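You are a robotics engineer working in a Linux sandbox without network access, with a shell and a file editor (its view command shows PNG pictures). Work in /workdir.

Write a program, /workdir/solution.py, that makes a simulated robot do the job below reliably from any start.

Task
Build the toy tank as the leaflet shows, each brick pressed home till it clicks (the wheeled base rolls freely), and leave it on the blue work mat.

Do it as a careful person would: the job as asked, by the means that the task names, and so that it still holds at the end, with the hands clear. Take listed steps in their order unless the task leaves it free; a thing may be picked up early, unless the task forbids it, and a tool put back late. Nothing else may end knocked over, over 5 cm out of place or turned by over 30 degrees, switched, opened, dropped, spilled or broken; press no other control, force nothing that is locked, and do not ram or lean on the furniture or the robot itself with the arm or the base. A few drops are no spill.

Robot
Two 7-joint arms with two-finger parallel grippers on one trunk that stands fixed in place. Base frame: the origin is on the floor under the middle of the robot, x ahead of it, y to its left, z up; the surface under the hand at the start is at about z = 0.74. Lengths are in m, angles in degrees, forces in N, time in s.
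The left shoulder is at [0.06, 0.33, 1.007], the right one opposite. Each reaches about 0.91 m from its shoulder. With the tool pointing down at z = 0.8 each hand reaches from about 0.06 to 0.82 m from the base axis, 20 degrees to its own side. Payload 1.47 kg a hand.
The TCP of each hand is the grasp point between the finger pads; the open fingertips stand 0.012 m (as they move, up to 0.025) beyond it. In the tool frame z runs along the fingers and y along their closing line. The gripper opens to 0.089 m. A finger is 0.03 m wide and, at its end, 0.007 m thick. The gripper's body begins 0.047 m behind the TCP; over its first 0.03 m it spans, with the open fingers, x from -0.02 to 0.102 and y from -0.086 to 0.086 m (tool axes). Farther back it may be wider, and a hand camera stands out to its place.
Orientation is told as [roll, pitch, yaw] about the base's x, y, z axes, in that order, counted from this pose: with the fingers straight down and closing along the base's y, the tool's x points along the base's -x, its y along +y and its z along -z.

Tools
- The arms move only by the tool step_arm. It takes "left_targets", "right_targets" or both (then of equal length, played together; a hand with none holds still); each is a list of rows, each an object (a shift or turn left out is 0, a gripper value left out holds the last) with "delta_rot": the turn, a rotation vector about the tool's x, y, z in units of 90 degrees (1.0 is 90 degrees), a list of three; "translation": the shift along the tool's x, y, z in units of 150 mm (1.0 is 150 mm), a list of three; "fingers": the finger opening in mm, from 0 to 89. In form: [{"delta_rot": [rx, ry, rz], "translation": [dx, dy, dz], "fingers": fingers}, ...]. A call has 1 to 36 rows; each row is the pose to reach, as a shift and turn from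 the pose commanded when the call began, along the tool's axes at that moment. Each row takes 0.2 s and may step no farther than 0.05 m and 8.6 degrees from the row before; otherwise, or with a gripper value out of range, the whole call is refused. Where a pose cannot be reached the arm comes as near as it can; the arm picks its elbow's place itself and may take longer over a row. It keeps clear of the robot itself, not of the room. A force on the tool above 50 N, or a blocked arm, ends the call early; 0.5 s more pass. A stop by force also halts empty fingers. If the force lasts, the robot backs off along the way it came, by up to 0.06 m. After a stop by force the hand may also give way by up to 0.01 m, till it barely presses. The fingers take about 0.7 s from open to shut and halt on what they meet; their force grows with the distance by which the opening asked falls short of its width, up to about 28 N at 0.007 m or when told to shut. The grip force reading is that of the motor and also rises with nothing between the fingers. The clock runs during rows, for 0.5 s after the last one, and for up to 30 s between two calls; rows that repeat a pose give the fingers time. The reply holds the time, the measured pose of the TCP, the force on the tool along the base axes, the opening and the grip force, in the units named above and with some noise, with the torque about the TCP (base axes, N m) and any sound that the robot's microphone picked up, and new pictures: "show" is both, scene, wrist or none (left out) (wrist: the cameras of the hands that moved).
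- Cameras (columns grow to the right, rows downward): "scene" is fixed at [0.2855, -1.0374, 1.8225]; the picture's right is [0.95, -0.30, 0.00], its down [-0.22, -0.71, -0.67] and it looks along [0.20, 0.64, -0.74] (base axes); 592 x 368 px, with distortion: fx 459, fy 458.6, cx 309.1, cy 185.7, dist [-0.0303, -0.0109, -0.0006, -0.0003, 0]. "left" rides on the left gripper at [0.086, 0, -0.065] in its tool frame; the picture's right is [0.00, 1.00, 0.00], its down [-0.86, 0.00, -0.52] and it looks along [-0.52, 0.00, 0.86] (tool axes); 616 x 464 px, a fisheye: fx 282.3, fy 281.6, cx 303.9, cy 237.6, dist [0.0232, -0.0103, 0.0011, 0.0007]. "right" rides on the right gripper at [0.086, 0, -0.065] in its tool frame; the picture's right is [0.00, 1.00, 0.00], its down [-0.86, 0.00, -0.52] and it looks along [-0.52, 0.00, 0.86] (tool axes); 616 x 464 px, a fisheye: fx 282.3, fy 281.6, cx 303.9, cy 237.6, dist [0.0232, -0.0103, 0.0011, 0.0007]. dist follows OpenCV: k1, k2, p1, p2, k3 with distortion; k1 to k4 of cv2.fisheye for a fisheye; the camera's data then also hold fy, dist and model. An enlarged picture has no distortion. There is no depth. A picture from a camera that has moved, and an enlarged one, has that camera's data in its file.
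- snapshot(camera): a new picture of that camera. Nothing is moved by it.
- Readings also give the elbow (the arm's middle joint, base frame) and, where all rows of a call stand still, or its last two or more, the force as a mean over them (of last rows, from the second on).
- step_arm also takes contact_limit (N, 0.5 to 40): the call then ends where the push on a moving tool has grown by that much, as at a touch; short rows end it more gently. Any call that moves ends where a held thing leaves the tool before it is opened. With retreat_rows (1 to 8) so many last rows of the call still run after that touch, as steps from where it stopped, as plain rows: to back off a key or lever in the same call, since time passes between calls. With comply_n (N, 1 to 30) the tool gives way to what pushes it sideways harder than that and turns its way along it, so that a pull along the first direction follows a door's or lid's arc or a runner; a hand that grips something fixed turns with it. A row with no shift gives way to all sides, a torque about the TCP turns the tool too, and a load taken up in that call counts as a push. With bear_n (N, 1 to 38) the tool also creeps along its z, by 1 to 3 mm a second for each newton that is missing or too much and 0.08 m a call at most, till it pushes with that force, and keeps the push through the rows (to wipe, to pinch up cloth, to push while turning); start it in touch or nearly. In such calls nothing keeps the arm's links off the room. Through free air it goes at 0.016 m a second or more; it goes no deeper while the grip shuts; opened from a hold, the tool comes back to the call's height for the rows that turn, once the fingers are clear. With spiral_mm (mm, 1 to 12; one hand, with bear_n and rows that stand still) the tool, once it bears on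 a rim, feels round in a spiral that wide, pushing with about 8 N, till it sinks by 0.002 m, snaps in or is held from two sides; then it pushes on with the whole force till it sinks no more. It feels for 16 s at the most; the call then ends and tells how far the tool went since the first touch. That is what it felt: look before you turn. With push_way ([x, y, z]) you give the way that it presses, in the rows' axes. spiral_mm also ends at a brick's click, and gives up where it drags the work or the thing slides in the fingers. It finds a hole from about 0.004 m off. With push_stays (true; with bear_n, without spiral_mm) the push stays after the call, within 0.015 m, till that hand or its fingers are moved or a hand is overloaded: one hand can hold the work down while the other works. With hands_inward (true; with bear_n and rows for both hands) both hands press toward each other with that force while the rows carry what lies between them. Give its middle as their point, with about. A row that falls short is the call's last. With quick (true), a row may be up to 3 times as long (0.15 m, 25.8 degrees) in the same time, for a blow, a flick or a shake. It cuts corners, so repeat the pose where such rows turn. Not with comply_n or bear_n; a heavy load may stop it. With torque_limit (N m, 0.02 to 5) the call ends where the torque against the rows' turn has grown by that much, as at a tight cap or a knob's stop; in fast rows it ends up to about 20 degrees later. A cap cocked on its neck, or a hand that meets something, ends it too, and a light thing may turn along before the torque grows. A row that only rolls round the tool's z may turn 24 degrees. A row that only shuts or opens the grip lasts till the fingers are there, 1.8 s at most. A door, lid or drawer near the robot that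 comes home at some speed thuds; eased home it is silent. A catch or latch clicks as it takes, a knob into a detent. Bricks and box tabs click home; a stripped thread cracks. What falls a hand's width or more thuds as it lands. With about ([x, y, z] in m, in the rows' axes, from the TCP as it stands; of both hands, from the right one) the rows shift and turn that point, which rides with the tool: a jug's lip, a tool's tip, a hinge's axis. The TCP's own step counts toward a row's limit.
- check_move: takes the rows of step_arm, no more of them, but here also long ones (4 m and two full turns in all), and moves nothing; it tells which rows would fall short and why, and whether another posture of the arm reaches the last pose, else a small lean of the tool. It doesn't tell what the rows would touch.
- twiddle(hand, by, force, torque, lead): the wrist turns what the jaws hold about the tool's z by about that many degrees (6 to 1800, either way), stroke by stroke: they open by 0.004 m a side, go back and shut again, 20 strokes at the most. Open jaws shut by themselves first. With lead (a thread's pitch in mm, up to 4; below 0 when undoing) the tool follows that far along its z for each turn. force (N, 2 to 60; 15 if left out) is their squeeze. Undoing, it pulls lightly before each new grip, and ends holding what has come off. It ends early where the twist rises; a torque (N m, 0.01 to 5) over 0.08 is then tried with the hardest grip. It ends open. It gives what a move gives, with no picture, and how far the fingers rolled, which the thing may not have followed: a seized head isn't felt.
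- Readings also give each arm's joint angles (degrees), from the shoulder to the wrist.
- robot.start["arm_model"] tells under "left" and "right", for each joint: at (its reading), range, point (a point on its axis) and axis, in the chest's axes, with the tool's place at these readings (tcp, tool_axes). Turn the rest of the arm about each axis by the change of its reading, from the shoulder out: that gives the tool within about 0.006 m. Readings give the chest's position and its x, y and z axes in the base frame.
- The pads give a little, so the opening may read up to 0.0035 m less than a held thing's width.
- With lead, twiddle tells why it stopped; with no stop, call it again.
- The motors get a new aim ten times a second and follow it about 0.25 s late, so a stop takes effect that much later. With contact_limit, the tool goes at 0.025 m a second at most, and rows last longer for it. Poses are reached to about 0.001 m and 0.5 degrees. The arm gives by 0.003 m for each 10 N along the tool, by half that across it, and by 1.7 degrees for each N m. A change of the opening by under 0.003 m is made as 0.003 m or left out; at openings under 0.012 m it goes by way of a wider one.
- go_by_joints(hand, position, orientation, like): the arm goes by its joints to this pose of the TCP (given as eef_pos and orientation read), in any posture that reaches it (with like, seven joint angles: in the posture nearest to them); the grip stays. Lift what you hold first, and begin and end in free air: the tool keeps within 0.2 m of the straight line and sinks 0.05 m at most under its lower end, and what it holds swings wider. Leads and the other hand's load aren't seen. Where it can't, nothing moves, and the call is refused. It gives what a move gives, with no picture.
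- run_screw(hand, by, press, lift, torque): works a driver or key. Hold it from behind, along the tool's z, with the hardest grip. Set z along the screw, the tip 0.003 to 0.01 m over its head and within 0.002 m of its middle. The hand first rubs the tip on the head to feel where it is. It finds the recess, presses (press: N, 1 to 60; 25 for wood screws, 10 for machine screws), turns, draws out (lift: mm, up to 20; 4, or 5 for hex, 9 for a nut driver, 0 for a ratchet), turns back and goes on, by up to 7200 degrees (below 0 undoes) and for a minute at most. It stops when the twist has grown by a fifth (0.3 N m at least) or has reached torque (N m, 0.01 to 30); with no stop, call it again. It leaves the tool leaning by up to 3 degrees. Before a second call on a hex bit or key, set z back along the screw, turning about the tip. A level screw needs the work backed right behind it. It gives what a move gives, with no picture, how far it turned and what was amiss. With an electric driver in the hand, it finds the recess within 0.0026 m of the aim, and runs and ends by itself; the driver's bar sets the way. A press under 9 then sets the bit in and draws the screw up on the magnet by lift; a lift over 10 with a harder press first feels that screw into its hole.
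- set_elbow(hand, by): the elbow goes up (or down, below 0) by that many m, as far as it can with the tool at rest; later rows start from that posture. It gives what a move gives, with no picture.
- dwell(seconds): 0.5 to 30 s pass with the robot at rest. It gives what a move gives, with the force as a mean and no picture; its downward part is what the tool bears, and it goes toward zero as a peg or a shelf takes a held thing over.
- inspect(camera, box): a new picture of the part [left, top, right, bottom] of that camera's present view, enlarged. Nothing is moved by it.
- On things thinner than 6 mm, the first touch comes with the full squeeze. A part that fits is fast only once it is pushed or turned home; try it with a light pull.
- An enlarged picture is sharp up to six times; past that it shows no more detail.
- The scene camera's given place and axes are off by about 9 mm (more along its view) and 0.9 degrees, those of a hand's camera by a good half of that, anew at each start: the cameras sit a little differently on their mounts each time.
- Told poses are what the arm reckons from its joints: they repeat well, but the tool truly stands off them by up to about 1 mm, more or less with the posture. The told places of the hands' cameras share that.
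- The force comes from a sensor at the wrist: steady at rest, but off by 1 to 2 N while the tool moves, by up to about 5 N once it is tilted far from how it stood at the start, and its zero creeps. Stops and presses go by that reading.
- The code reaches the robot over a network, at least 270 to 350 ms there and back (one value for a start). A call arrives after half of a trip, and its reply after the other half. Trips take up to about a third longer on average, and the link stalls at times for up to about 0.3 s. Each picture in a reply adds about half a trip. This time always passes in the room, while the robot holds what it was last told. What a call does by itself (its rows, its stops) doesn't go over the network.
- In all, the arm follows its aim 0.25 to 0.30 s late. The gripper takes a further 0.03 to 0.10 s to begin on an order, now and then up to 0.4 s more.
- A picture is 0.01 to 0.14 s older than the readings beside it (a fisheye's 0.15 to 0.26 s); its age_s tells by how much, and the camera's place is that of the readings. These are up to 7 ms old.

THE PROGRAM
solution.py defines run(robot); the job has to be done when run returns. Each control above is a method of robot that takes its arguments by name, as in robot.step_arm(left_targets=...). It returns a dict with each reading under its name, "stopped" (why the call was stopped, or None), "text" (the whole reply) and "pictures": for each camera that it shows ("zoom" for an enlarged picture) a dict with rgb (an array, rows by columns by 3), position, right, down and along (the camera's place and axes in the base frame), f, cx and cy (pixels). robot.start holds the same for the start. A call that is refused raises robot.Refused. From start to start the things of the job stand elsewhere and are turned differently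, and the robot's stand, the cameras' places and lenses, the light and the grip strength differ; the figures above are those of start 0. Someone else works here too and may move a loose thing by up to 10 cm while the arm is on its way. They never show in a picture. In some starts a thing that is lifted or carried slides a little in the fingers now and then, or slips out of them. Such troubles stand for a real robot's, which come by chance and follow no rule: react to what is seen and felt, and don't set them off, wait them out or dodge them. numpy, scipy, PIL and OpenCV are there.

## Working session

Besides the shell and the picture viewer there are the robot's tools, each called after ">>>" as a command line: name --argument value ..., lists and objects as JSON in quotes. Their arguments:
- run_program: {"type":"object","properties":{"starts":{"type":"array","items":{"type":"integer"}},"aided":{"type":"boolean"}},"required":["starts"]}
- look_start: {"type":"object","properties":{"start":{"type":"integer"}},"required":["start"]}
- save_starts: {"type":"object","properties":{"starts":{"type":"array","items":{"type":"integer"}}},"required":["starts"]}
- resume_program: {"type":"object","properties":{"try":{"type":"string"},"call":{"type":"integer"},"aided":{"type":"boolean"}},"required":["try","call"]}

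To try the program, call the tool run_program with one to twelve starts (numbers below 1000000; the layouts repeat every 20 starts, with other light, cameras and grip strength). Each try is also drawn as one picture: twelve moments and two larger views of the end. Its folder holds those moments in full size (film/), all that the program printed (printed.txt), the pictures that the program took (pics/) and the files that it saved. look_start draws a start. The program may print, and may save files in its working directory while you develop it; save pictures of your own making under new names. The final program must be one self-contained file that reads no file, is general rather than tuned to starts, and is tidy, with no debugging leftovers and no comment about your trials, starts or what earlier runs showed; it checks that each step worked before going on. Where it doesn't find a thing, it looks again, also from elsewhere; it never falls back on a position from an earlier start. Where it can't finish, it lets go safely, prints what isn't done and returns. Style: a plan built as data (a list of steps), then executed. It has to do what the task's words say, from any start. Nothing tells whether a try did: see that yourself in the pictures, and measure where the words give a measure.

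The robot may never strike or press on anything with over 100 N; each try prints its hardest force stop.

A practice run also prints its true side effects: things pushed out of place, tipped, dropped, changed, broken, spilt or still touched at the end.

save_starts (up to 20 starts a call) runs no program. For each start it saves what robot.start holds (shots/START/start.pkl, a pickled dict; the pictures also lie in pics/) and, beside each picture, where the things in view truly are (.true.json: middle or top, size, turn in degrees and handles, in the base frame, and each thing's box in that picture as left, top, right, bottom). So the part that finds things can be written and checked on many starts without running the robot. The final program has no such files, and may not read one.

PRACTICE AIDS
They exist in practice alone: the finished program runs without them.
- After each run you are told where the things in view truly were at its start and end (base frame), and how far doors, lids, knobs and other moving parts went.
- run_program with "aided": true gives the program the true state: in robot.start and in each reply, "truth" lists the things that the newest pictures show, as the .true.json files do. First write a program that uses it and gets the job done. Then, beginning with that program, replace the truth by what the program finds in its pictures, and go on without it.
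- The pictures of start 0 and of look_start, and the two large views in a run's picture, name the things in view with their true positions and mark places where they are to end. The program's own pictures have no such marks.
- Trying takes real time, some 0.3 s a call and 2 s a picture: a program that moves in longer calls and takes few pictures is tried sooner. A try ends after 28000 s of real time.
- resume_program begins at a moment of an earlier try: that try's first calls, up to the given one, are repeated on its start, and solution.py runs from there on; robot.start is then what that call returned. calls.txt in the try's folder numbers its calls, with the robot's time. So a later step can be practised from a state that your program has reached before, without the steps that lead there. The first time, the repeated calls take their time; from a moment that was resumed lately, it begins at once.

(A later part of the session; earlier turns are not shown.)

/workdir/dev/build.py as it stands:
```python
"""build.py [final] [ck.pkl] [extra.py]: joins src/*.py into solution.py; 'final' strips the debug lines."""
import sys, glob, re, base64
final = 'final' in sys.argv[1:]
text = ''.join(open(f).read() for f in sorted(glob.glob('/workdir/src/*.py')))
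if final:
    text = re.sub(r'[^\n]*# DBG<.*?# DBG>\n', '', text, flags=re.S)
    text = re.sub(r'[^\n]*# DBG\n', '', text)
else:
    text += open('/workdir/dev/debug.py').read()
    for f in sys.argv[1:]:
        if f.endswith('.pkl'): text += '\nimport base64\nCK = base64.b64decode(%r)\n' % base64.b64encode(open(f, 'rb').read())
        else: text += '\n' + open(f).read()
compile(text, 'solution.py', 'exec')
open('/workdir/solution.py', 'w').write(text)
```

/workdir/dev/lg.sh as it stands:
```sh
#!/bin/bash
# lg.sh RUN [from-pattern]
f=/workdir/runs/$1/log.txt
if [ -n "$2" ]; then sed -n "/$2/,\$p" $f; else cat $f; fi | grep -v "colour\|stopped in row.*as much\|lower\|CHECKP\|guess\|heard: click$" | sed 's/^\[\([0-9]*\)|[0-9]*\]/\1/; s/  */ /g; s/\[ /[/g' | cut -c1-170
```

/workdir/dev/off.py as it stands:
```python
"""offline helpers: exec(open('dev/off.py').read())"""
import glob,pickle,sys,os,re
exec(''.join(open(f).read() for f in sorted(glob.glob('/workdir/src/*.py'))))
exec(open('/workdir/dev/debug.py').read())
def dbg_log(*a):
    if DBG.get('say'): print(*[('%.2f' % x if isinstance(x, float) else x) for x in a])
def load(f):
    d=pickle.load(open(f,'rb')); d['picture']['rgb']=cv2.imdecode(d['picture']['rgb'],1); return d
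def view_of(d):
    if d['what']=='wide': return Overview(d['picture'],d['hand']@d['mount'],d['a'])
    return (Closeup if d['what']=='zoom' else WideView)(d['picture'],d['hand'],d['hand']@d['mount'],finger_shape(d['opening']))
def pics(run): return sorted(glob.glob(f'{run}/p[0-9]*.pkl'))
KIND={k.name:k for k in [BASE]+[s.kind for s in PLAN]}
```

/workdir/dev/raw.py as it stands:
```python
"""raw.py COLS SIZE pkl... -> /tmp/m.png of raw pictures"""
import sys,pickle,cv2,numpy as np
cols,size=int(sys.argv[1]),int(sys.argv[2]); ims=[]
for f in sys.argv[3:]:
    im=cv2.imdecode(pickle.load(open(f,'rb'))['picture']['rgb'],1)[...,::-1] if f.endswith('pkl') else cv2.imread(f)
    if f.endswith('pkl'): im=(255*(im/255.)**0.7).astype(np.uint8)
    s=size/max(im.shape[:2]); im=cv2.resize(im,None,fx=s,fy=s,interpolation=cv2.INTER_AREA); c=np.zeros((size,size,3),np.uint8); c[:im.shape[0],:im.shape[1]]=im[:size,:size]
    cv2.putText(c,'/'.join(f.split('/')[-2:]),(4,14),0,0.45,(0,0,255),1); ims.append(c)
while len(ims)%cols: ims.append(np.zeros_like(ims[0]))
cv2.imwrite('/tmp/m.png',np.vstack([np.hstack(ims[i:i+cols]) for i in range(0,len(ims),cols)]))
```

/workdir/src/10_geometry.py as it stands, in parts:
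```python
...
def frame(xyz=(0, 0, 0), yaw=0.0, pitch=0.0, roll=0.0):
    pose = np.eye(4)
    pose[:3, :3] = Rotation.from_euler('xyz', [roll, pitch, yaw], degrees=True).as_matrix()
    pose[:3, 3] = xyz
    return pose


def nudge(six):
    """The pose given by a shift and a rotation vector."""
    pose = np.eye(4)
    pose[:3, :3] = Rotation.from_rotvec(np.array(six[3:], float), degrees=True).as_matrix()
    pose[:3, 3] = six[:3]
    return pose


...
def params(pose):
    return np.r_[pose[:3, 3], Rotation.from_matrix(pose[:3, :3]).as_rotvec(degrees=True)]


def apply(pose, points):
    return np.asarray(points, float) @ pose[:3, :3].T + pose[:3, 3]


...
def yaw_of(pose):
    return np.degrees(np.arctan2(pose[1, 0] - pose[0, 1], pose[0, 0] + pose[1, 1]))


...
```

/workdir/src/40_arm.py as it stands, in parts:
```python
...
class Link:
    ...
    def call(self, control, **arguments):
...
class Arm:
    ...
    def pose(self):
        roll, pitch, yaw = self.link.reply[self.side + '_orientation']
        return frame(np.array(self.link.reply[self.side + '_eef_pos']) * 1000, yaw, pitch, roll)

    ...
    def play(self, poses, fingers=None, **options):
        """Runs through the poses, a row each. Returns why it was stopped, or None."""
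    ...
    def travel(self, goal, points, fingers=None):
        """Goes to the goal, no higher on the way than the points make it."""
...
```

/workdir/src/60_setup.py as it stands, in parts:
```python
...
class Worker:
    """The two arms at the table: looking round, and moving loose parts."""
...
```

```bash
cd /workdir; ls shots | head -3; cat > dev/fk.py <<'EOF'
exec(open('/workdir/dev/off.py').read())
ST=pickle.load(open(sorted(glob.glob('/workdir/shots/*/start.pkl'))[0],'rb'))
def fk(side,q):
    m=ST['arm_model'][side]; P=np.array(m['point'])*1000; A=np.array(m['axis']); at=np.array(m['at']); T=np.eye(4); pts=[]
    for i in range(7):
        pts.append(apply(T,P[i])); T=T@frame(P[i])@nudge(np.r_[0,0,0,A[i]*(q[i]-at[i])])@frame(-P[i])
    pts.append(apply(T,np.array(m['tcp'])*1000))
    return np.array(pts)+np.array(ST['chest position'])*1000
def swivel(p):
    s,e,w=p[1],p[3],p[5]; a=(w-s)/norm(w-s); u=np.array([0,0,1.])-a[2]*a; u/=norm(u); v=np.cross(u,a); d=e-s
    return np.degrees(np.arctan2(d@v,d@u))
EOF
python - <<'EOF'
exec(open('/workdir/dev/fk.py').read())
print(ST['arm_model']['left']['range'])
for s in (20,22,25,23):
    print('==',s)
    last={}
    for f in pics(f'runs/032_start{s}'):
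        d=pickle.load(open(f,'rb'))
        if d['side']=='right' and s!=22: continue
        if last.get(d['side'])==d['joints']: continue
        last[d['side']]=d['joints']
        if d['what']=='cal': continue
        p=fk(d['side'],d['joints']); print('%5.0f'%d['t'],d['side'][0],d['what'],np.round(d['joints']).astype(int),'tcp',p[7].round().astype(int),'elb',p[3].round().astype(int),'swivel %.0f'%swivel(p))
EOF
```

```text
0
1
10
[[-175.0, 175.0], [-116.0, 118.0], [-175.0, 175.0], [-3.0, 181.0], [-175.0, 175.0], [-95.0, 178.0], [-175.0, 175.0]]
== 20
    3 l wide [  21  -25  -17  130   -7   74 -172] tcp [ 418  326 1027] elb [  -6  373 1294] swivel 10
  100 l wide [-68  40  99 108 -40  82 -49] tcp [ 529  241 1001] elb [ 175  478 1238] swivel 47
  112 l wide [-90  48 101 105 -47  88 -71] tcp [ 528  462 1001] elb [ 113  541 1210] swivel 57
  314 l zoom [-134  -39  134  101   34   55   47] tcp [626 261 822] elb [ 235  205 1213] swivel -27
  458 l zoom [-79  28  76 133 -38  47  32] tcp [492 367 824] elb [ 137  465 1261] swivel 27
  475 l wide [-93  45 110 117 -42  84 -60] tcp [ 492  366 1000] elb [  98  527 1227] swivel 52
  482 l zoom [-78  25  75 133 -36  46  31] tcp [494 366 825] elb [ 138  455 1266] swivel 25
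  561 l zoom [-10  74  61  43 -57  84 -20] tcp [755 202 821] elb [ 352  335 1065] swivel 57
  908 l zoom [-95  57  82 119 -63  69  21] tcp [498 541 821] elb [  88  584 1160] swivel 57
  944 l wide [-80  56 112 116 -50  92 -46] tcp [ 489  301 1000] elb [ 149  549 1187] swivel 66
  948 l wide [-95  63 111 110 -57  98 -68] tcp [ 489  493 1001] elb [  85  586 1157] swivel 75
  994 l zoom [-94  51  78 120 -58  63  18] tcp [498 541 820] elb [  93  567 1184] swivel 50
 1007 l wide [-96  56 107 109 -52  93 -71] tcp [ 498  493 1001] elb [  85  568 1184] swivel 66
 1012 l zoom [-94  51  78 119 -58  64  18] tcp [498 540 819] elb [  95  567 1184] swivel 50
 1026 l wide [-96  56 107 109 -52  92 -71] tcp [ 499  493 1000] elb [  85  567 1185] swivel 66
 1032 l zoom [-94  50  78 120 -58  63  17] tcp [497 541 820] elb [  94  565 1187] swivel 49
 1061 l wide [-82  50 111 117 -46  88 -49] tcp [ 489  301 1001] elb [ 137  535 1209] swivel 59
 1066 l wide [-98  58 109 110 -53  94 -71] tcp [ 490  493 1000] elb [  77  573 1178] swivel 68
 1119 l zoom [-92  43  73 120 -50  57  13] tcp [498 540 820] elb [ 105  541 1212] swivel 41
 1278 l zoom [-98  52  89 133 -61  64  44] tcp [466 437 826] elb [  80  567 1187] swivel 53
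 1313 l zoom [-89  65  89 123 -70  76  46] tcp [510 443 825] elb [ 117  596 1128] swivel 67
 1322 l zoom [-89  59  86 123 -65  71  44] tcp [510 443 826] elb [ 118  582 1155] swivel 60
 1393 l zoom [-16  70  62  59 -48  71 128] tcp [735 135 826] elb [ 345  366 1085] swivel 57
 1538 l wide [-71  72 117 114 -61 106 -38] tcp [ 490  301 1000] elb [ 193  570 1122] swivel 86
 1590 l wide [-71  71 117 114 -61 105 -38] tcp [ 490  301 1001] elb [ 190  571 1124] swivel 85
== 22
    3 l wide [  34  -14  -18  122   -5   72 -162] tcp [ 457  231 1021] elb [  51  356 1303] swivel 6
    5 r wide [  48  -16  -21  115   -6   80 -152] tcp [ 430 -171 1075] elb [  51 -368 1302] swivel -8
   15 r wide [  50  -25   -8  128  -12   68 -134] tcp [ 378 -101 1060] elb [  17 -393 1295] swivel -5
   64 r wide [  43  -24   -2  128   -9   68 -136] tcp [ 379 -100 1061] elb [   7 -381 1295] swivel -1
  102 l wide [-34 -25  47 127  19  71 -86] tcp [ 429  192 1000] elb [   7  248 1288] swivel -22
  113 l wide [ -45  -22   28  130   11   69 -112] tcp [ 429  411 1000] elb [  32  267 1297] swivel -13
  123 r wide [ 22  -7  11 119   1  68 -58] tcp [ 428  -89 1000] elb [  72 -314 1304] swivel 1
  129 r wide [  9 -21  -9 132  -4  69 -88] tcp [ 429 -339 1000] elb [   5 -347 1299] swivel -4
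  137 r wide [   2  -15  -24  125   -6   68 -110] tcp [ 429 -501 1001] elb [  33 -352 1303] swivel -7
  150 l wide [ -8 -56  48 152  39  77 -78] tcp [246 121 931] elb [-156  259 1199] swivel -51
  160 r wide [ 17 -53 -13 163 -11  70 -77] tcp [ 285 -319  929] elb [-130 -401 1225] swivel -15
  166 r wide [  13  -22  -44  139  -18   59 -109] tcp [ 369 -539  930] elb [  -7 -383 1292] swivel -18
  170 r wide [   2   38  -40   78   24   73 -128] tcp [ 624 -594  929] elb [ 274 -355 1212] swivel 24
  174 r wide [ 38  20 -41 104  15  62 -99] tcp [ 601 -316  931] elb [ 188 -274 1270] swivel 14
  182 r zoom [ 42  45 -63 101  45  63  41] tcp [ 619 -407  842] elb [ 257 -212 1196] swivel 40
  207 r zoom [ 141   45 -132  171   43   51   24] tcp [ 296 -333  822] elb [ -58 -184 1238] swivel 34
  221 r zoom [ 92  15 -63 133  20  42 -15] tcp [ 448 -119  832] elb [ 104 -229 1283] swivel 14
  241 r zoom [ 85  19 -56 134  26  38 -19] tcp [ 448 -119  803] elb [ 113 -211 1274] swivel 16
  246 r zoom [ 90  14 -62 133  18  42 -13] tcp [ 448 -119  835] elb [ 106 -237 1286] swivel 12
  263 r zoom [ 90  13 -61 132  16  43 -12] tcp [ 448 -116  839] elb [ 107 -242 1287] swivel 11
  267 r zoom [ 89  39 -34  93  25  56 -29] tcp [342 200 823] elb [  94 -111 1206] swivel 21
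  281 r zoom [ 92  14 -58 132  17  42  -8] tcp [429 -81 833] elb [ 102 -233 1285] swivel 12
  302 r zoom [ 87  18 -52 134  23  37 -12] tcp [428 -82 803] elb [ 108 -213 1276] swivel 14
  306 r zoom [ 91  12 -57 132  15  42  -6] tcp [427 -82 834] elb [ 103 -238 1287] swivel 11
  328 r zoom [ 88  11 -55 132  14  42  -6] tcp [429 -85 838] elb [ 105 -246 1289] swivel 9
  335 l zoom [-104  -36  113  121   43   52   -6] tcp [531 213 822] elb [ 151  160 1233] swivel -33
  366 r zoom [ 66  24  -8 111   5  46 -45] tcp [341 129 822] elb [ 133 -182 1254] swivel 3
  380 r zoom [ 48   8 -27 133   5  40 -11] tcp [ 473 -168  833] elb [ 135 -282 1291] swivel 4
  401 r zoom [ 50  13 -29 133  11  36 -15] tcp [ 475 -167  803] elb [ 149 -262 1283] swivel 6
  408 r zoom [ 51   8 -30 132   7  41 -12] tcp [ 475 -168  834] elb [ 135 -279 1291] swivel 4
  429 r zoom [ 50   8 -28 132   6  42 -11] tcp [ 473 -165  839] elb [ 133 -282 1291] swivel 4
  433 r zoom [ 64  32 -21 100  14  50  35] tcp [467  84 826] elb [ 164 -163 1230] swivel 11
  448 r zoom [ 38   0 -11 139   0  40 -91] tcp [ 426 -143  843] elb [ 107 -305 1300] swivel 0
  472 r zoom [ 37   0 -10 139   1  40 -92] tcp [ 425 -142  841] elb [ 109 -305 1299] swivel 0
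  500 r zoom [ 38   0  -7 140   0  40 -88] tcp [ 409 -116  839] elb [ 107 -301 1299] swivel 0
== 25
    2 l wide [  39  -15  -14  126   -4   68 -154] tcp [ 429  175 1002] elb [  47  357 1303] swivel 5
  100 l wide [-72  37 115 122 -34  78 -34] tcp [ 428  140 1000] elb [ 154  468 1253] swivel 42
  114 l wide [-72  38 115 122 -35  79 -34] tcp [ 428  140 1000] elb [ 157  468 1252] swivel 42
  121 l wide [-71  38 114 121 -35  79 -34] tcp [ 429  141 1000] elb [ 158  470 1251] swivel 43
  128 l wide [-71  39 114 122 -36  79 -33] tcp [ 429  141 1000] elb [ 160  472 1249] swivel 44
  134 l wide [-71  39 114 122 -36  80 -33] tcp [ 429  141 1000] elb [ 161  473 1247] swivel 44
  140 l wide [-70  40 114 121 -36  80 -32] tcp [ 429  141 1001] elb [ 163  473 1247] swivel 45
== 23
    3 l wide [  50  -26  -27  128  -12   76 -152] tcp [ 406  222 1035] elb [  23  412 1291] swivel 16
  104 l wide [-42  16  72 104 -16  72 -56] tcp [ 530  141 1001] elb [ 167  360 1283] swivel 18
  116 l wide [-71  -3  66 113   3  68 -96] tcp [ 529  360 1000] elb [ 108  321 1301] swivel -3
  446 l zoom [-107  -34  112  123   41   51  -89] tcp [532 253 821] elb [ 159  172 1239] swivel -31
  550 l zoom [-53  19  49 127 -21  42 -11] tcp [525 368 821] elb [ 167  407 1274] swivel 14
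  743 l zoom [-13  42  34  89 -26  57  36] tcp [660 201 825] elb [ 287  355 1197] swivel 22
  749 l wide [-22  40  54  70 -31  85 -61] tcp [ 661  202 1000] elb [ 271  369 1213] swivel 35
  825 l wide [-39 -20  45 125  15  70 -91] tcp [ 456  250 1000] elb [  33  261 1295] swivel -17
  989 l zoom [-133  -45  129   94   39   60  -31] tcp [647 254 825] elb [ 247  190 1191] swivel -33
```

View /workdir/runs/032_start25/film.png

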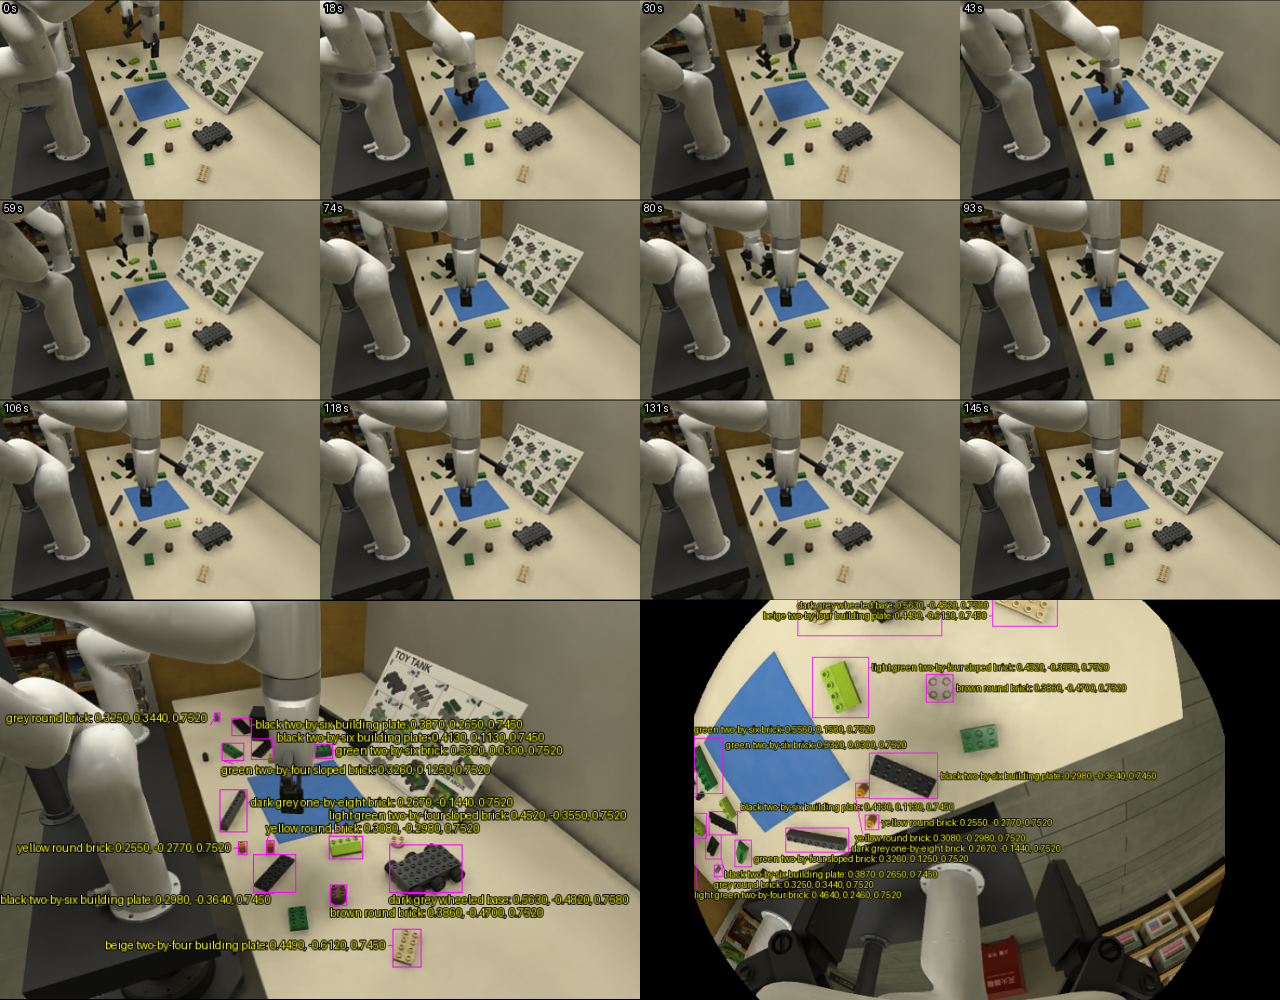

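```bash
cd /workdir && cat > dev/t_elbow.py <<'EOF'
def run(robot):
    w = Worker(robot); a = w.left
    def show(t):
        r = w.link.reply; e = np.array(r['left_elbow'])*1000; d = (a.pose[:2,3]-a.shoulder[:2]); d/=norm(d); v=(e-a.shoulder)[:2]
        print(t, 't=%.1f'%r['time'], np.round(r['left_joint angles']).astype(int), e.round(), 'off %.0f'%(d[0]*v[1]-d[1]*v[0]), params(inv(a.aim)@a.pose).round(1))
    def up(by=0.3):
        r=w.link.call('set_elbow', hand='left', by=by); show('up')
    up()
    a.travel(frame((450,230,950), 170), np.zeros((1,3))); show('go'); up(); up()
    for step in (8, 23):
        for turn in (-92, 92, 92, -92):
            n = int(np.ceil(abs(turn)/step)); s=a.aim
            a.play([s@frame(yaw=turn*(i+1)/n) for i in range(n)]); show('roll %d/%d'%(turn,step))
        up()
    a.travel(frame((450,230,950), 70), np.zeros((1,3))); show('go'); up(); up(0.02); up(1.0)
    a.travel(frame((450,230,950), 270), np.zeros((1,3))); show('go'); up(); up(0.02); up(1.0)
    print(w.link.reply['text'])
EOF
python dev/build.py dev/t_elbow.py; dev/lg.sh 032_start21 "STEP 1 " | head -24; echo; dev/lg.sh 032_start23 "STEP 0 " | head -75
```

```text
224 STEP 1 black 2x6 plate
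224 shift left black 2x6 plate [579.67 204.93] x 0 0
233 close look black 2x6 plate [-1.33 0.95 0.06 0.1 0.01 -0.2 ] 0.91
239 table touch True 0.06 [0. 0.4 0.2]
242 gripped 31.60 31.60 28.30 [0.01 0.28 -0.63 0.1 -0. -0.17]
256 fetch black 2x6 plate [452.29 -120.74] 180 47.60 7.58
265 close look black 2x6 plate [0.1 -0.13 -0.19 -0.08 0.01 -0.06] 0.82
270 table touch True 1.96 [-0.9 -0.4 2. ]
274 gripped 25.20 31.60 27.80 [-0.06 0.81 1.87 0.3 -0.1 -0.04]
276 TROUBLE the black 2x6 plate was not gripped
282 found 57 ('black 2x6 plate', array([454.16, -120.28, 740.49]), np.float64(0.5))
282 STEP 1 black 2x6 plate
282 fetch black 2x6 plate [454.16 -120.28] 180 47.60 7.58
287 close look black 2x6 plate [-0.65 0.17 -0.26 -0.06 0.02 0.04] 0.83
292 table touch True 1.62 [-1.2 -0.6 1.2]
296 gripped 25.20 31.60 28.20 [-0.5 1.49 2.7 -0. 0.3 0.03]
298 TROUBLE the black 2x6 plate was not gripped
304 found 60 ('black 2x6 plate', array([455.09, -120.01, 740.48]), np.float64(0.7))
304 STEP 1 black 2x6 plate
304 fetch black 2x6 plate [455.09 -120.01] 180 47.60 7.58
309 close look black 2x6 plate [-0.46 0.6 -0.24 -0.07 0.01 0.02] 0.84
314 table touch True 1.59 [0.2 -1.2 0.8]
318 gripped 25.20 31.60 27.80 [-0.5 0.89 2.44 0.2 0.1 -0.18]
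320 TROUBLE the black 2x6 plate was not gripped

174 STEP 0 black 2x6 plate
174 fetch black 2x6 plate [392.02 -119.21] 180 47.60 7.97
178 close look black 2x6 plate [-1.09 0.33 0.29 -0.02 -0.07 -0.05] 0.85
184 table touch True -0.48 [0. -0.2 0.1]
187 gripped 31.60 31.60 23.70 [-0.24 0.62 -0.2 0. 0. -0.09]
191 load [1.52 -0.04 0.08] [0.07 -0.15 0.28] 0.72
191 load [-0.3 -0.07 1.61] [0.11 0.62 0.44] 0.80
191 tank [0.99 0.14 0.12 -0. -0. -0. ] 0.88
200 lined [0.25 -0.48 6.4 -0.05 -0.07 -0.12] [0. -0.1 -0.5]
201 bear 4.00 [-0.62 0.23 3.11 -0.25 0.13 -0.02] [0.04 -1.39 4.5 ] 0
206 bear 4.00 [-0. 0.39 3.21 -0.15 0.03 -0.12] [0.25 -0.19 3.3 ] 0
208 bear 20.30 [-1.12 1.26 1.9 0.25 0.23 0.18] [-0.09 -1.45 18.6 ] 0
210 bear 29.00 [-1.97 1.4 1.79 0.45 -0.17 0.18] [0.02 -2.97 28.5 ] 0
212 eased [-0.76 1.52 1.8 0.15 0.13 -0.02] [-0.02 -1.58 6.3 ]
212 load [1.31 0.03 0.08] [-0.01 -1.29 -0.08] 0.63
212 load [-1.81 0.01 2.38] [-0.01 -0.71 0.02] 0.81
212 tank [-1.66 0.04 0.18 -0. -0. -0.07] 0.88
212 seen [0.93 3.28 4.19 -0.56 0.14 0.08]
216 load [0.03 0.02 -0. ] [-0.02 0.02 0.04] 0.84
216 load [0.04 0.02 -0.02] [-0.02 0.02 0.04] 0.84
216 tank [0.86 -0.26 0.07 -0. -0. 0.09] 0.87
224 lined [0.19 0.09 6.28 -0.04 0.16 0.03] [0.1 0. -0.8]
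226 bear 4.00 [-0.61 -0.07 4.08 -0.14 -0.04 0.02] [0.07 -1.61 4.5 ] 0
231 bear 4.00 [-0.15 0.66 4.38 -0.04 -0.04 0.12] [0.15 -0.79 6. ] 0
233 bear 20.30 [-1.55 0.62 3.98 -0.04 -0.04 0.12] [0.25 -2. 17.6 ] 0
235 bear 29.00 [-2.72 0.52 4.18 -0.24 -0.04 0.12] [-0.07 -2.62 28.6 ] 0
236 eased [-0.94 0.62 4.08 -0.54 -0.03 -0.08] [-0.11 -2.72 7. ]
240 load [-0.1 -0.03 -0.04] [-0.02 0.05 0.01] 0.83
240 load [0.35 -0.02 -0.43] [-0.01 -0.32 -0.01] 0.83
240 tank [-0.39 -0.07 0.07 -0. -0. -0.08] 0.87
248 lined [0.96 0.26 6.71 0.01 -0.01 0.01] [0.1 0.1 -0.5]
250 bear 4.00 [-0.64 0.32 4.01 -0.2 -0.11 0.01] [0.36 -1.4 4.5 ] 0
255 bear 4.00 [0.16 0.87 4.21 0. -0.11 0.01] [0.1 0.28 3.7 ] 0
257 bear 20.30 [-1.7 1.22 4.11 -0.2 -0.11 0.11] [0.14 -3.23 19.4 ] 0
259 bear 29.00 [-1.8 1.25 4.11 -0.2 -0.11 0.11] [0.03 -2.02 27.4 ] 0
261 eased [-0.12 1.11 4.21 -0.4 -0.11 0.11] [0.43 -1.21 7.4 ]
264 load [-0.12 0.02 -0.08] [-0.04 0.07 -0.02] 0.83
264 load [0.2 0.02 -0.37] [-0.03 -0.14 -0.03] 0.84
264 tank [1.11 0.13 0.14 -0. -0. 0.03] 0.88
272 lined [0.06 0.01 6.47 -0.33 0.03 0.07] [0.2 -0.4 -0.6]
274 bear 4.00 [-1.17 0.08 4.37 -0.43 0.03 0.17] [0.38 -1.93 4.1 ] 0
279 bear 4.00 [-1.1 -0.02 4.37 -0.13 -0.07 0.07] [0.23 -1.77 4.8 ] 0
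281 bear 20.30 [-1.92 0.14 4.47 0.07 -0.08 0.27] [0.52 -1.56 19. ] 0
283 bear 29.00 [-2.43 0.21 4.37 0.07 -0.08 0.17] [0.31 -2.76 28.7 ] 0
285 eased [-0.75 0.43 4.27 -0.03 -0.07 0.17] [0.27 -1.05 5.9 ]
288 load [0.17 -0. -0.04] [-0.03 -0.17 -0.04] 0.82
288 load [0.32 0. -0.17] [-0.02 -0.28 -0.05] 0.82
288 tank [-0.52 0.2 0. -0. -0. 0.05] 0.87
297 lined [0.27 -0.02 6.42 0.51 -0.05 0.07] [0.3 0. -0.5]
298 bear 4.00 [-0.58 0.28 4.42 0.51 -0.05 0.07] [0.51 -1.56 3.9 ] 0
303 bear 4.00 [-0.01 0.36 4.42 0.41 -0.05 -0.03] [0.44 0.06 3.3 ] 0
305 bear 20.30 [-1.32 0.28 4.12 0.11 -0.15 -0.03] [0.56 -2.63 19.4 ] 0
307 bear 29.00 [-1.7 0.33 4.02 -0.09 -0.15 -0.03] [0.41 -1.84 26.2 ] 0
309 eased [-0.64 0.34 4.21 -0.39 -0.05 0.07] [0.44 -2.38 8.2 ]
312 load [0.19 -0.01 0.03] [-0.02 -0.14 -0.01] 0.83
312 load [0.11 -0.01 0.11] [-0.02 -0.08 -0. ] 0.84
312 tank [-0.31 0.13 0. -0. -0. -0.01] 0.87
320 lined [0.57 0. 6.77 0.27 0.27 -0.02] [0.5 -0.3 -0.8]
322 bear 4.00 [0.86 0.07 4.07 0.07 -0.03 -0.03] [0.31 -0.64 2.3 ] 0
327 bear 4.00 [0.48 0.21 4.07 0.07 -0.03 -0.03] [0.39 -1.3 4.5 ] 0
329 bear 20.30 [-0.44 0.32 4.07 -0.13 0.07 -0.02] [0.58 -1.68 18.7 ] 0
331 bear 29.00 [-0.94 0.3 4.17 -0.13 -0.03 -0.03] [0.52 -0.93 26.8 ] 0
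333 eased [0.73 0.29 4.07 -0.23 0.07 -0.02] [0.5 -0.39 6.5 ]
336 load [-0.15 0.01 -0.03] [-0.02 0.07 -0.03] 0.84
336 load [-0.4 0. 0.19] [-0.03 0.26 -0.02] 0.84
336 tank [0.43 -0.12 0.09 -0. -0. 0.1 ] 0.88
344 lined [-0.16 -0.4 6.03 -0.06 0.09 -0.15] [0.5 -0.2 -0.3]
346 bear 4.00 [-0.85 -0.35 4.32 -0.26 0.1 -0.15] [0.46 -2.92 5. ] 0
351 bear 4.00 [-0.69 -0.15 4.43 -0.16 0.1 -0.15] [0.4 -0.67 4.9 ] 0
353 bear 20.30 [-1.54 -0.12 4.13 -0.06 0.09 -0.15] [0.58 -2.86 18.3 ] 0
354 bear 29.00 [-2.52 -0.07 4.23 0.24 0.09 -0.15] [0.57 -2. 27. ] 0
356 eased [-1.25 0.05 4.33 -0.16 0.1 -0.15] [0.57 -0.2 6.4 ]
360 TROUBLE the black 2x6 plate did not find its studs
372 STEP 0 black 2x6 plate
372 fetch black 2x6 plate [384.38 -164.98] 180 47.60 7.45
```

>>> run_program --starts '[1]'

```text
start 1: the program crashed; ended at 42 s after 21 calls; force stops 0; side effects: none; picture: runs/033_start1/film.png
truly, at the start (base frame, m): blue work mat top [0.6, 0.0, 0.742], turned -90.0 degrees; dark grey wheeled base middle [0.545, -0.279, 0.758], turned 31.0 degrees; black two-by-six building plate middle [0.599, 0.473, 0.745], turned -172.0 degrees; black two-by-six building plate middle [0.58, 0.204, 0.745], turned 61.0 degrees; black two-by-six building plate middle [0.409, -0.117, 0.745], turned 97.0 degrees; green two-by-six brick middle [0.696, 0.349, 0.752], turned 148.0 degrees; green two-by-six brick middle [0.449, 0.165, 0.752], turned 16.0 degrees; yellow round brick middle [0.417, 0.327, 0.752], turned 35.0 degrees; yellow round brick middle [0.461, -0.434, 0.752], turned 139.0 degrees; green two-by-four sloped brick middle [0.667, 0.224, 0.752], turned -134.0 degrees; beige two-by-four building plate middle [0.545, -0.449, 0.745], turned -152.0 degrees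; grey round brick middle [0.487, 0.346, 0.752], turned -27.0 degrees; light green two-by-four sloped brick middle [0.711, -0.221, 0.752], turned -29.0 degrees; light green two-by-four brick middle [0.418, 0.417, 0.752], turned 110.0 degrees; brown round brick middle [0.436, -0.026, 0.752], turned 103.0 degrees; dark grey one-by-eight brick middle [0.42, -0.247, 0.752], turned 96.0 degrees
truly, at the end (base frame, m): blue work mat top [0.6, 0.0, 0.742], turned -90.0 degrees; dark grey wheeled base middle [0.545, -0.279, 0.758], turned 31.0 degrees; black two-by-six building plate middle [0.599, 0.473, 0.745], turned -172.0 degrees; black two-by-six building plate middle [0.58, 0.204, 0.745], turned 61.0 degrees; black two-by-six building plate middle [0.409, -0.117, 0.745], turned 97.0 degrees; green two-by-six brick middle [0.696, 0.349, 0.752], turned 148.0 degrees; green two-by-six brick middle [0.449, 0.165, 0.752], turned 16.0 degrees; yellow round brick middle [0.417, 0.327, 0.752], turned 35.0 degrees; yellow round brick middle [0.461, -0.434, 0.752], turned 139.0 degrees; green two-by-four sloped brick middle [0.667, 0.224, 0.752], turned -134.0 degrees; beige two-by-four building plate middle [0.545, -0.449, 0.745], turned -152.0 degrees; grey round brick middle [0.487, 0.346, 0.752], turned -27.0 degrees; light green two-by-four sloped brick middle [0.711, -0.221, 0.752], turned -29.0 degrees; light green two-by-four brick middle [0.418, 0.417, 0.752], turned 110.0 degrees; brown round brick middle [0.436, -0.026, 0.752], turned 103.0 degrees; dark grey one-by-eight brick middle [0.42, -0.247, 0.752], turned 96.0 degrees
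 1304.] off -8 [-0.  -0.2  0.4 -0.2  0.  -0. ]
roll 92/8 t=18.6 [ -2 -12  16 132   4  59   2] [  49.  316. 1304.] off -16 [-0.4 -0.2  0.  -0.1  0.1  0.2]
roll 92/8 t=21.9 [-10 -13  24 132   6  60  92] [  46.  306. 1303.] off -27 [ 0.3 -0.2  0.1  0.1 -0.1  0. ]
roll -92/8 t=25.2 [  0 -12  14 132   3  60   2] [  49.  317. 1304.] off -15 [-0.2  0.5  0.5 -0.1  0.  -0. ]
up t=26.5 [ -1 -12  14 132   3  60   2] [  49.  317. 1304.] off -15 [-0.1  0.5  0.5 -0.1 -0.   0.2]
roll -92/23 t=28.4 [  9 -12   5 132   1  59 -89] [  51.  326. 1304.] off -6 [-0.3  0.3  0.5 -0.1  0.  -0.2]
roll 92/23 t=30.0 [  0 -12  13 132   3  60   2] [  49.  318. 1304.] off -14 [0.3 0.5 0.2 0.  0.  0.1]
roll 92/23 t=31.7 [-12 -13  25 132   6  60  92] [  45.  304. 1303.] off -29 [ 0.2 -0.4  0.   0.2 -0.2  0.3]
roll -92/23 t=33.4 [ -2 -12  15 132   4  60   1] [  49.  316. 1304.] off -16 [ 0.1 -0.1  0.  -0.  -0.1 -0.4]
up t=34.6 [ -2 -12  15 132   4  60   1] [  49.  316. 1304.] off -16 [ 0.2 -0.1 -0.1 -0.  -0.1 -0. ]
go t=38.5 [  8 -12   6 132   1  59 -96] [  51.  326. 1304.] off -6 [-0.2 -0.1  0.2 -0.1 -0.  -0. ]
up t=39.7 [  8 -12   6 132   1  59 -96] [  51.  326. 1304.] off -6 [-0.2 -0.1  0.2 -0.1 -0.1  0.1]
up t=40.9 [  8 -12   6 132   1  59 -96] [  51.  326. 1304.] off -6 [-0.2 -0.1  0.2 -0.1 -0.1  0.1]
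Traceback (most recent call last):
  File "solution.py", line 749, in call
    reply = getattr(self.robot, control)(**arguments)
Refused: 1.0 is not a number from -0.4 to 0.4

The above exception was the direct cause of the following exception:

Traceback (most recent call last):
  File "solution.py", line 1812, in run
    a.travel(frame((450,230,950), 70), np.zeros((1,3))); show('go'); up(); up(0.02); up(1.0)
                                                                                     ~~^^^^^
  File "solution.py", line 1804, in up
    r=w.link.call('set_elbow', hand='left', by=by); show('up')
  File "solution.py", line 751, in call
    raise Trouble(f'{control} was refused: {refusal}') from refusal
<run_path>.Trouble: set_elbow was refused: 1.0 is not a number from -0.4 to 0.4
```

```bash
cd /workdir && head -9 runs/033_start1/printed.txt; python - <<'EOF'
exec(open('/workdir/dev/fk.py').read())
for s in (20,25):
    print('==',s)
    for f in pics(f'runs/032_start{s}')[:32]:
        d=pickle.load(open(f,'rb'))
        if d['side']=='right' or d['what']=='zoom': continue
        p=fk(d['side'],d['joints']); print('%5.0f'%d['t'],d['side'][0],d['what'],np.round(d['joints']).astype(int),'tcp',p[7].round().astype(int),'elb',p[3].round().astype(int),'swivel %.0f'%swivel(p), 'yaw %.0f'%yaw_of(d['hand']))
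EOF
grep -n "load\|check" runs/032_start23/log.txt | head -3; ls runs/032_start23/v*sight* | head -3;  ls runs/032_start21/v*pick* | tail -7
```

```text
up t=2.6 [-38 -13  20 116   4  76 161] [  59.  306. 1304.] off -23 [ 0.2 -0.1 -0.2 -0.1  0.   0. ]
go t=9.6 [ -3 -12  17 132   4  59   1] [  49.  314. 1304.] off -18 [-0.2  0.1 -0.1  0.   0.  -0. ]
up t=10.8 [ -3 -12  17 132   4  59   1] [  49.  314. 1304.] off -18 [-0.1  0.1 -0.1  0.   0.   0.1]
up t=12.0 [ -3 -12  17 132   4  59   1] [  49.  314. 1304.] off -18 [-0.1  0.1 -0.1  0.   0.   0.1]
roll -92/8 t=15.4 [  6 -12   8 132   2  59 -89] [  50.  324. 1304.] off -8 [-0.  -0.2  0.4 -0.2  0.  -0. ]
roll 92/8 t=18.6 [ -2 -12  16 132   4  59   2] [  49.  316. 1304.] off -16 [-0.4 -0.2  0.  -0.1  0.1  0.2]
roll 92/8 t=21.9 [-10 -13  24 132   6  60  92] [  46.  306. 1303.] off -27 [ 0.3 -0.2  0.1  0.1 -0.1  0. ]
roll -92/8 t=25.2 [  0 -12  14 132   3  60   2] [  49.  317. 1304.] off -15 [-0.2  0.5  0.5 -0.1  0.  -0. ]
up t=26.5 [ -1 -12  14 132   3  60   2] [  49.  317. 1304.] off -15 [-0.1  0.5  0.5 -0.1 -0.   0.2]
== 20
    3 l wide [  21  -25  -17  130   -7   74 -172] tcp [ 418  326 1027] elb [  -6  373 1294] swivel 10 yaw 0
   74 l cal [-28   2  63 110  -2  68  91] tcp [ 458   59 1002] elb [ 111  304 1299] swivel 2 yaw -124
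   78 l cal [ -9  35  50 106 -32  55 111] tcp [515  19 841] elb [ 258  321 1229] swivel 26 yaw -124
   81 l cal [-42   3  76 139  -5  40  94] tcp [400  98 840] elb [ 116  311 1299] swivel 3 yaw -124
   85 l cal [-41  26  78 131 -34  48  25] tcp [424  81 840] elb [ 196  381 1267] swivel 25 yaw 146
   87 l cal [-21  36  63 112 -40  56  27] tcp [491  37 841] elb [ 257  357 1229] swivel 32 yaw 146
   91 l cal [-50  44  89 133 -53  60 -52] tcp [409  93 841] elb [ 230  453 1218] swivel 45 yaw 56
   94 l cal [-24  50  73 106 -53  66 -56] tcp [508  25 841] elb [ 295  381 1182] swivel 48 yaw 56
   98 l cal [-44  39  98 107 -39  81 -61] tcp [ 458   58 1001] elb [ 224  414 1240] swivel 46 yaw 56
  100 l wide [-68  40  99 108 -40  82 -49] tcp [ 529  241 1001] elb [ 175  478 1238] swivel 47 yaw 90
  112 l wide [-90  48 101 105 -47  88 -71] tcp [ 528  462 1001] elb [ 113  541 1210] swivel 57 yaw 90
== 25
    2 l wide [  39  -15  -14  126   -4   68 -154] tcp [ 429  175 1002] elb [  47  357 1303] swivel 5 yaw 0
   74 l cal [ -6   0  58 111   0  69  90] tcp [ 356  -43 1000] elb [  94  289 1300] swivel 0 yaw -142
   78 l cal [  8  33  49 107 -30  54 110] tcp [401 -96 840] elb [ 240  264 1234] swivel 25 yaw -142
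   80 l cal [-16  -1  68 140   1  40  89] tcp [313  13 840] elb [  90  288 1300] swivel -1 yaw -142
   84 l cal [-22  18  74 133 -25  45  19] tcp [332 -11 840] elb [ 176  322 1281] swivel 18 yaw 129
   87 l cal [ -1  32  58 114 -34  53  23] tcp [383 -73 840] elb [ 238  290 1242] swivel 27 yaw 128
   91 l cal [-34  37  89 135 -48  55 -55] tcp [320   5 841] elb [ 236  387 1240] swivel 38 yaw 38
   93 l cal [ -6  46  70 108 -49  63 -58] tcp [395 -89 840] elb [ 288  305 1196] swivel 43 yaw 39
   97 l cal [-30  33  98 110 -34  78 -64] tcp [ 358  -41 1001] elb [ 219  362 1257] swivel 39 yaw 39
  100 l wide [-72  37 115 122 -34  78 -34] tcp [ 428  140 1000] elb [ 154  468 1253] swivel 42 yaw 90
  114 l wide [-72  38 115 122 -35  79 -34] tcp [ 428  140 1000] elb [ 157  468 1252] swivel 42 yaw 90
168:[191|208]   load [ 1.52 -0.04  0.08] [ 0.07 -0.15  0.28] 0.72
169:[191|208]   load [-0.3  -0.07  1.61] [0.11 0.62 0.44] 0.80
180:[212|238]   load [1.31 0.03 0.08] [-0.01 -1.29 -0.08] 0.63
runs/032_start23/v051_sight.jpg
runs/032_start23/v052_sight.jpg
runs/032_start23/v053_sight.jpg
runs/032_start21/v054_pick.jpg
runs/032_start21/v055_pick.jpg
runs/032_start21/v058_pick.jpg
runs/032_start21/v061_pick.jpg
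runs/032_start21/v064_pick.jpg
runs/032_start21/v067_pick.jpg
runs/032_start21/v070_pick.jpg
```

```bash
cd /workdir && python dev/raw.py 3 600 runs/032_start23/v050_pick.jpg runs/032_start23/v05{1,2,3}_sight.jpg runs/032_start21/v058_pick.jpg runs/032_start23/p053.pkl; dev/lg.sh 032_start24 "STEP 1 " | grep -v "bear 20\|lined\|tank \[" | head -64
```

```text
(no output)
```

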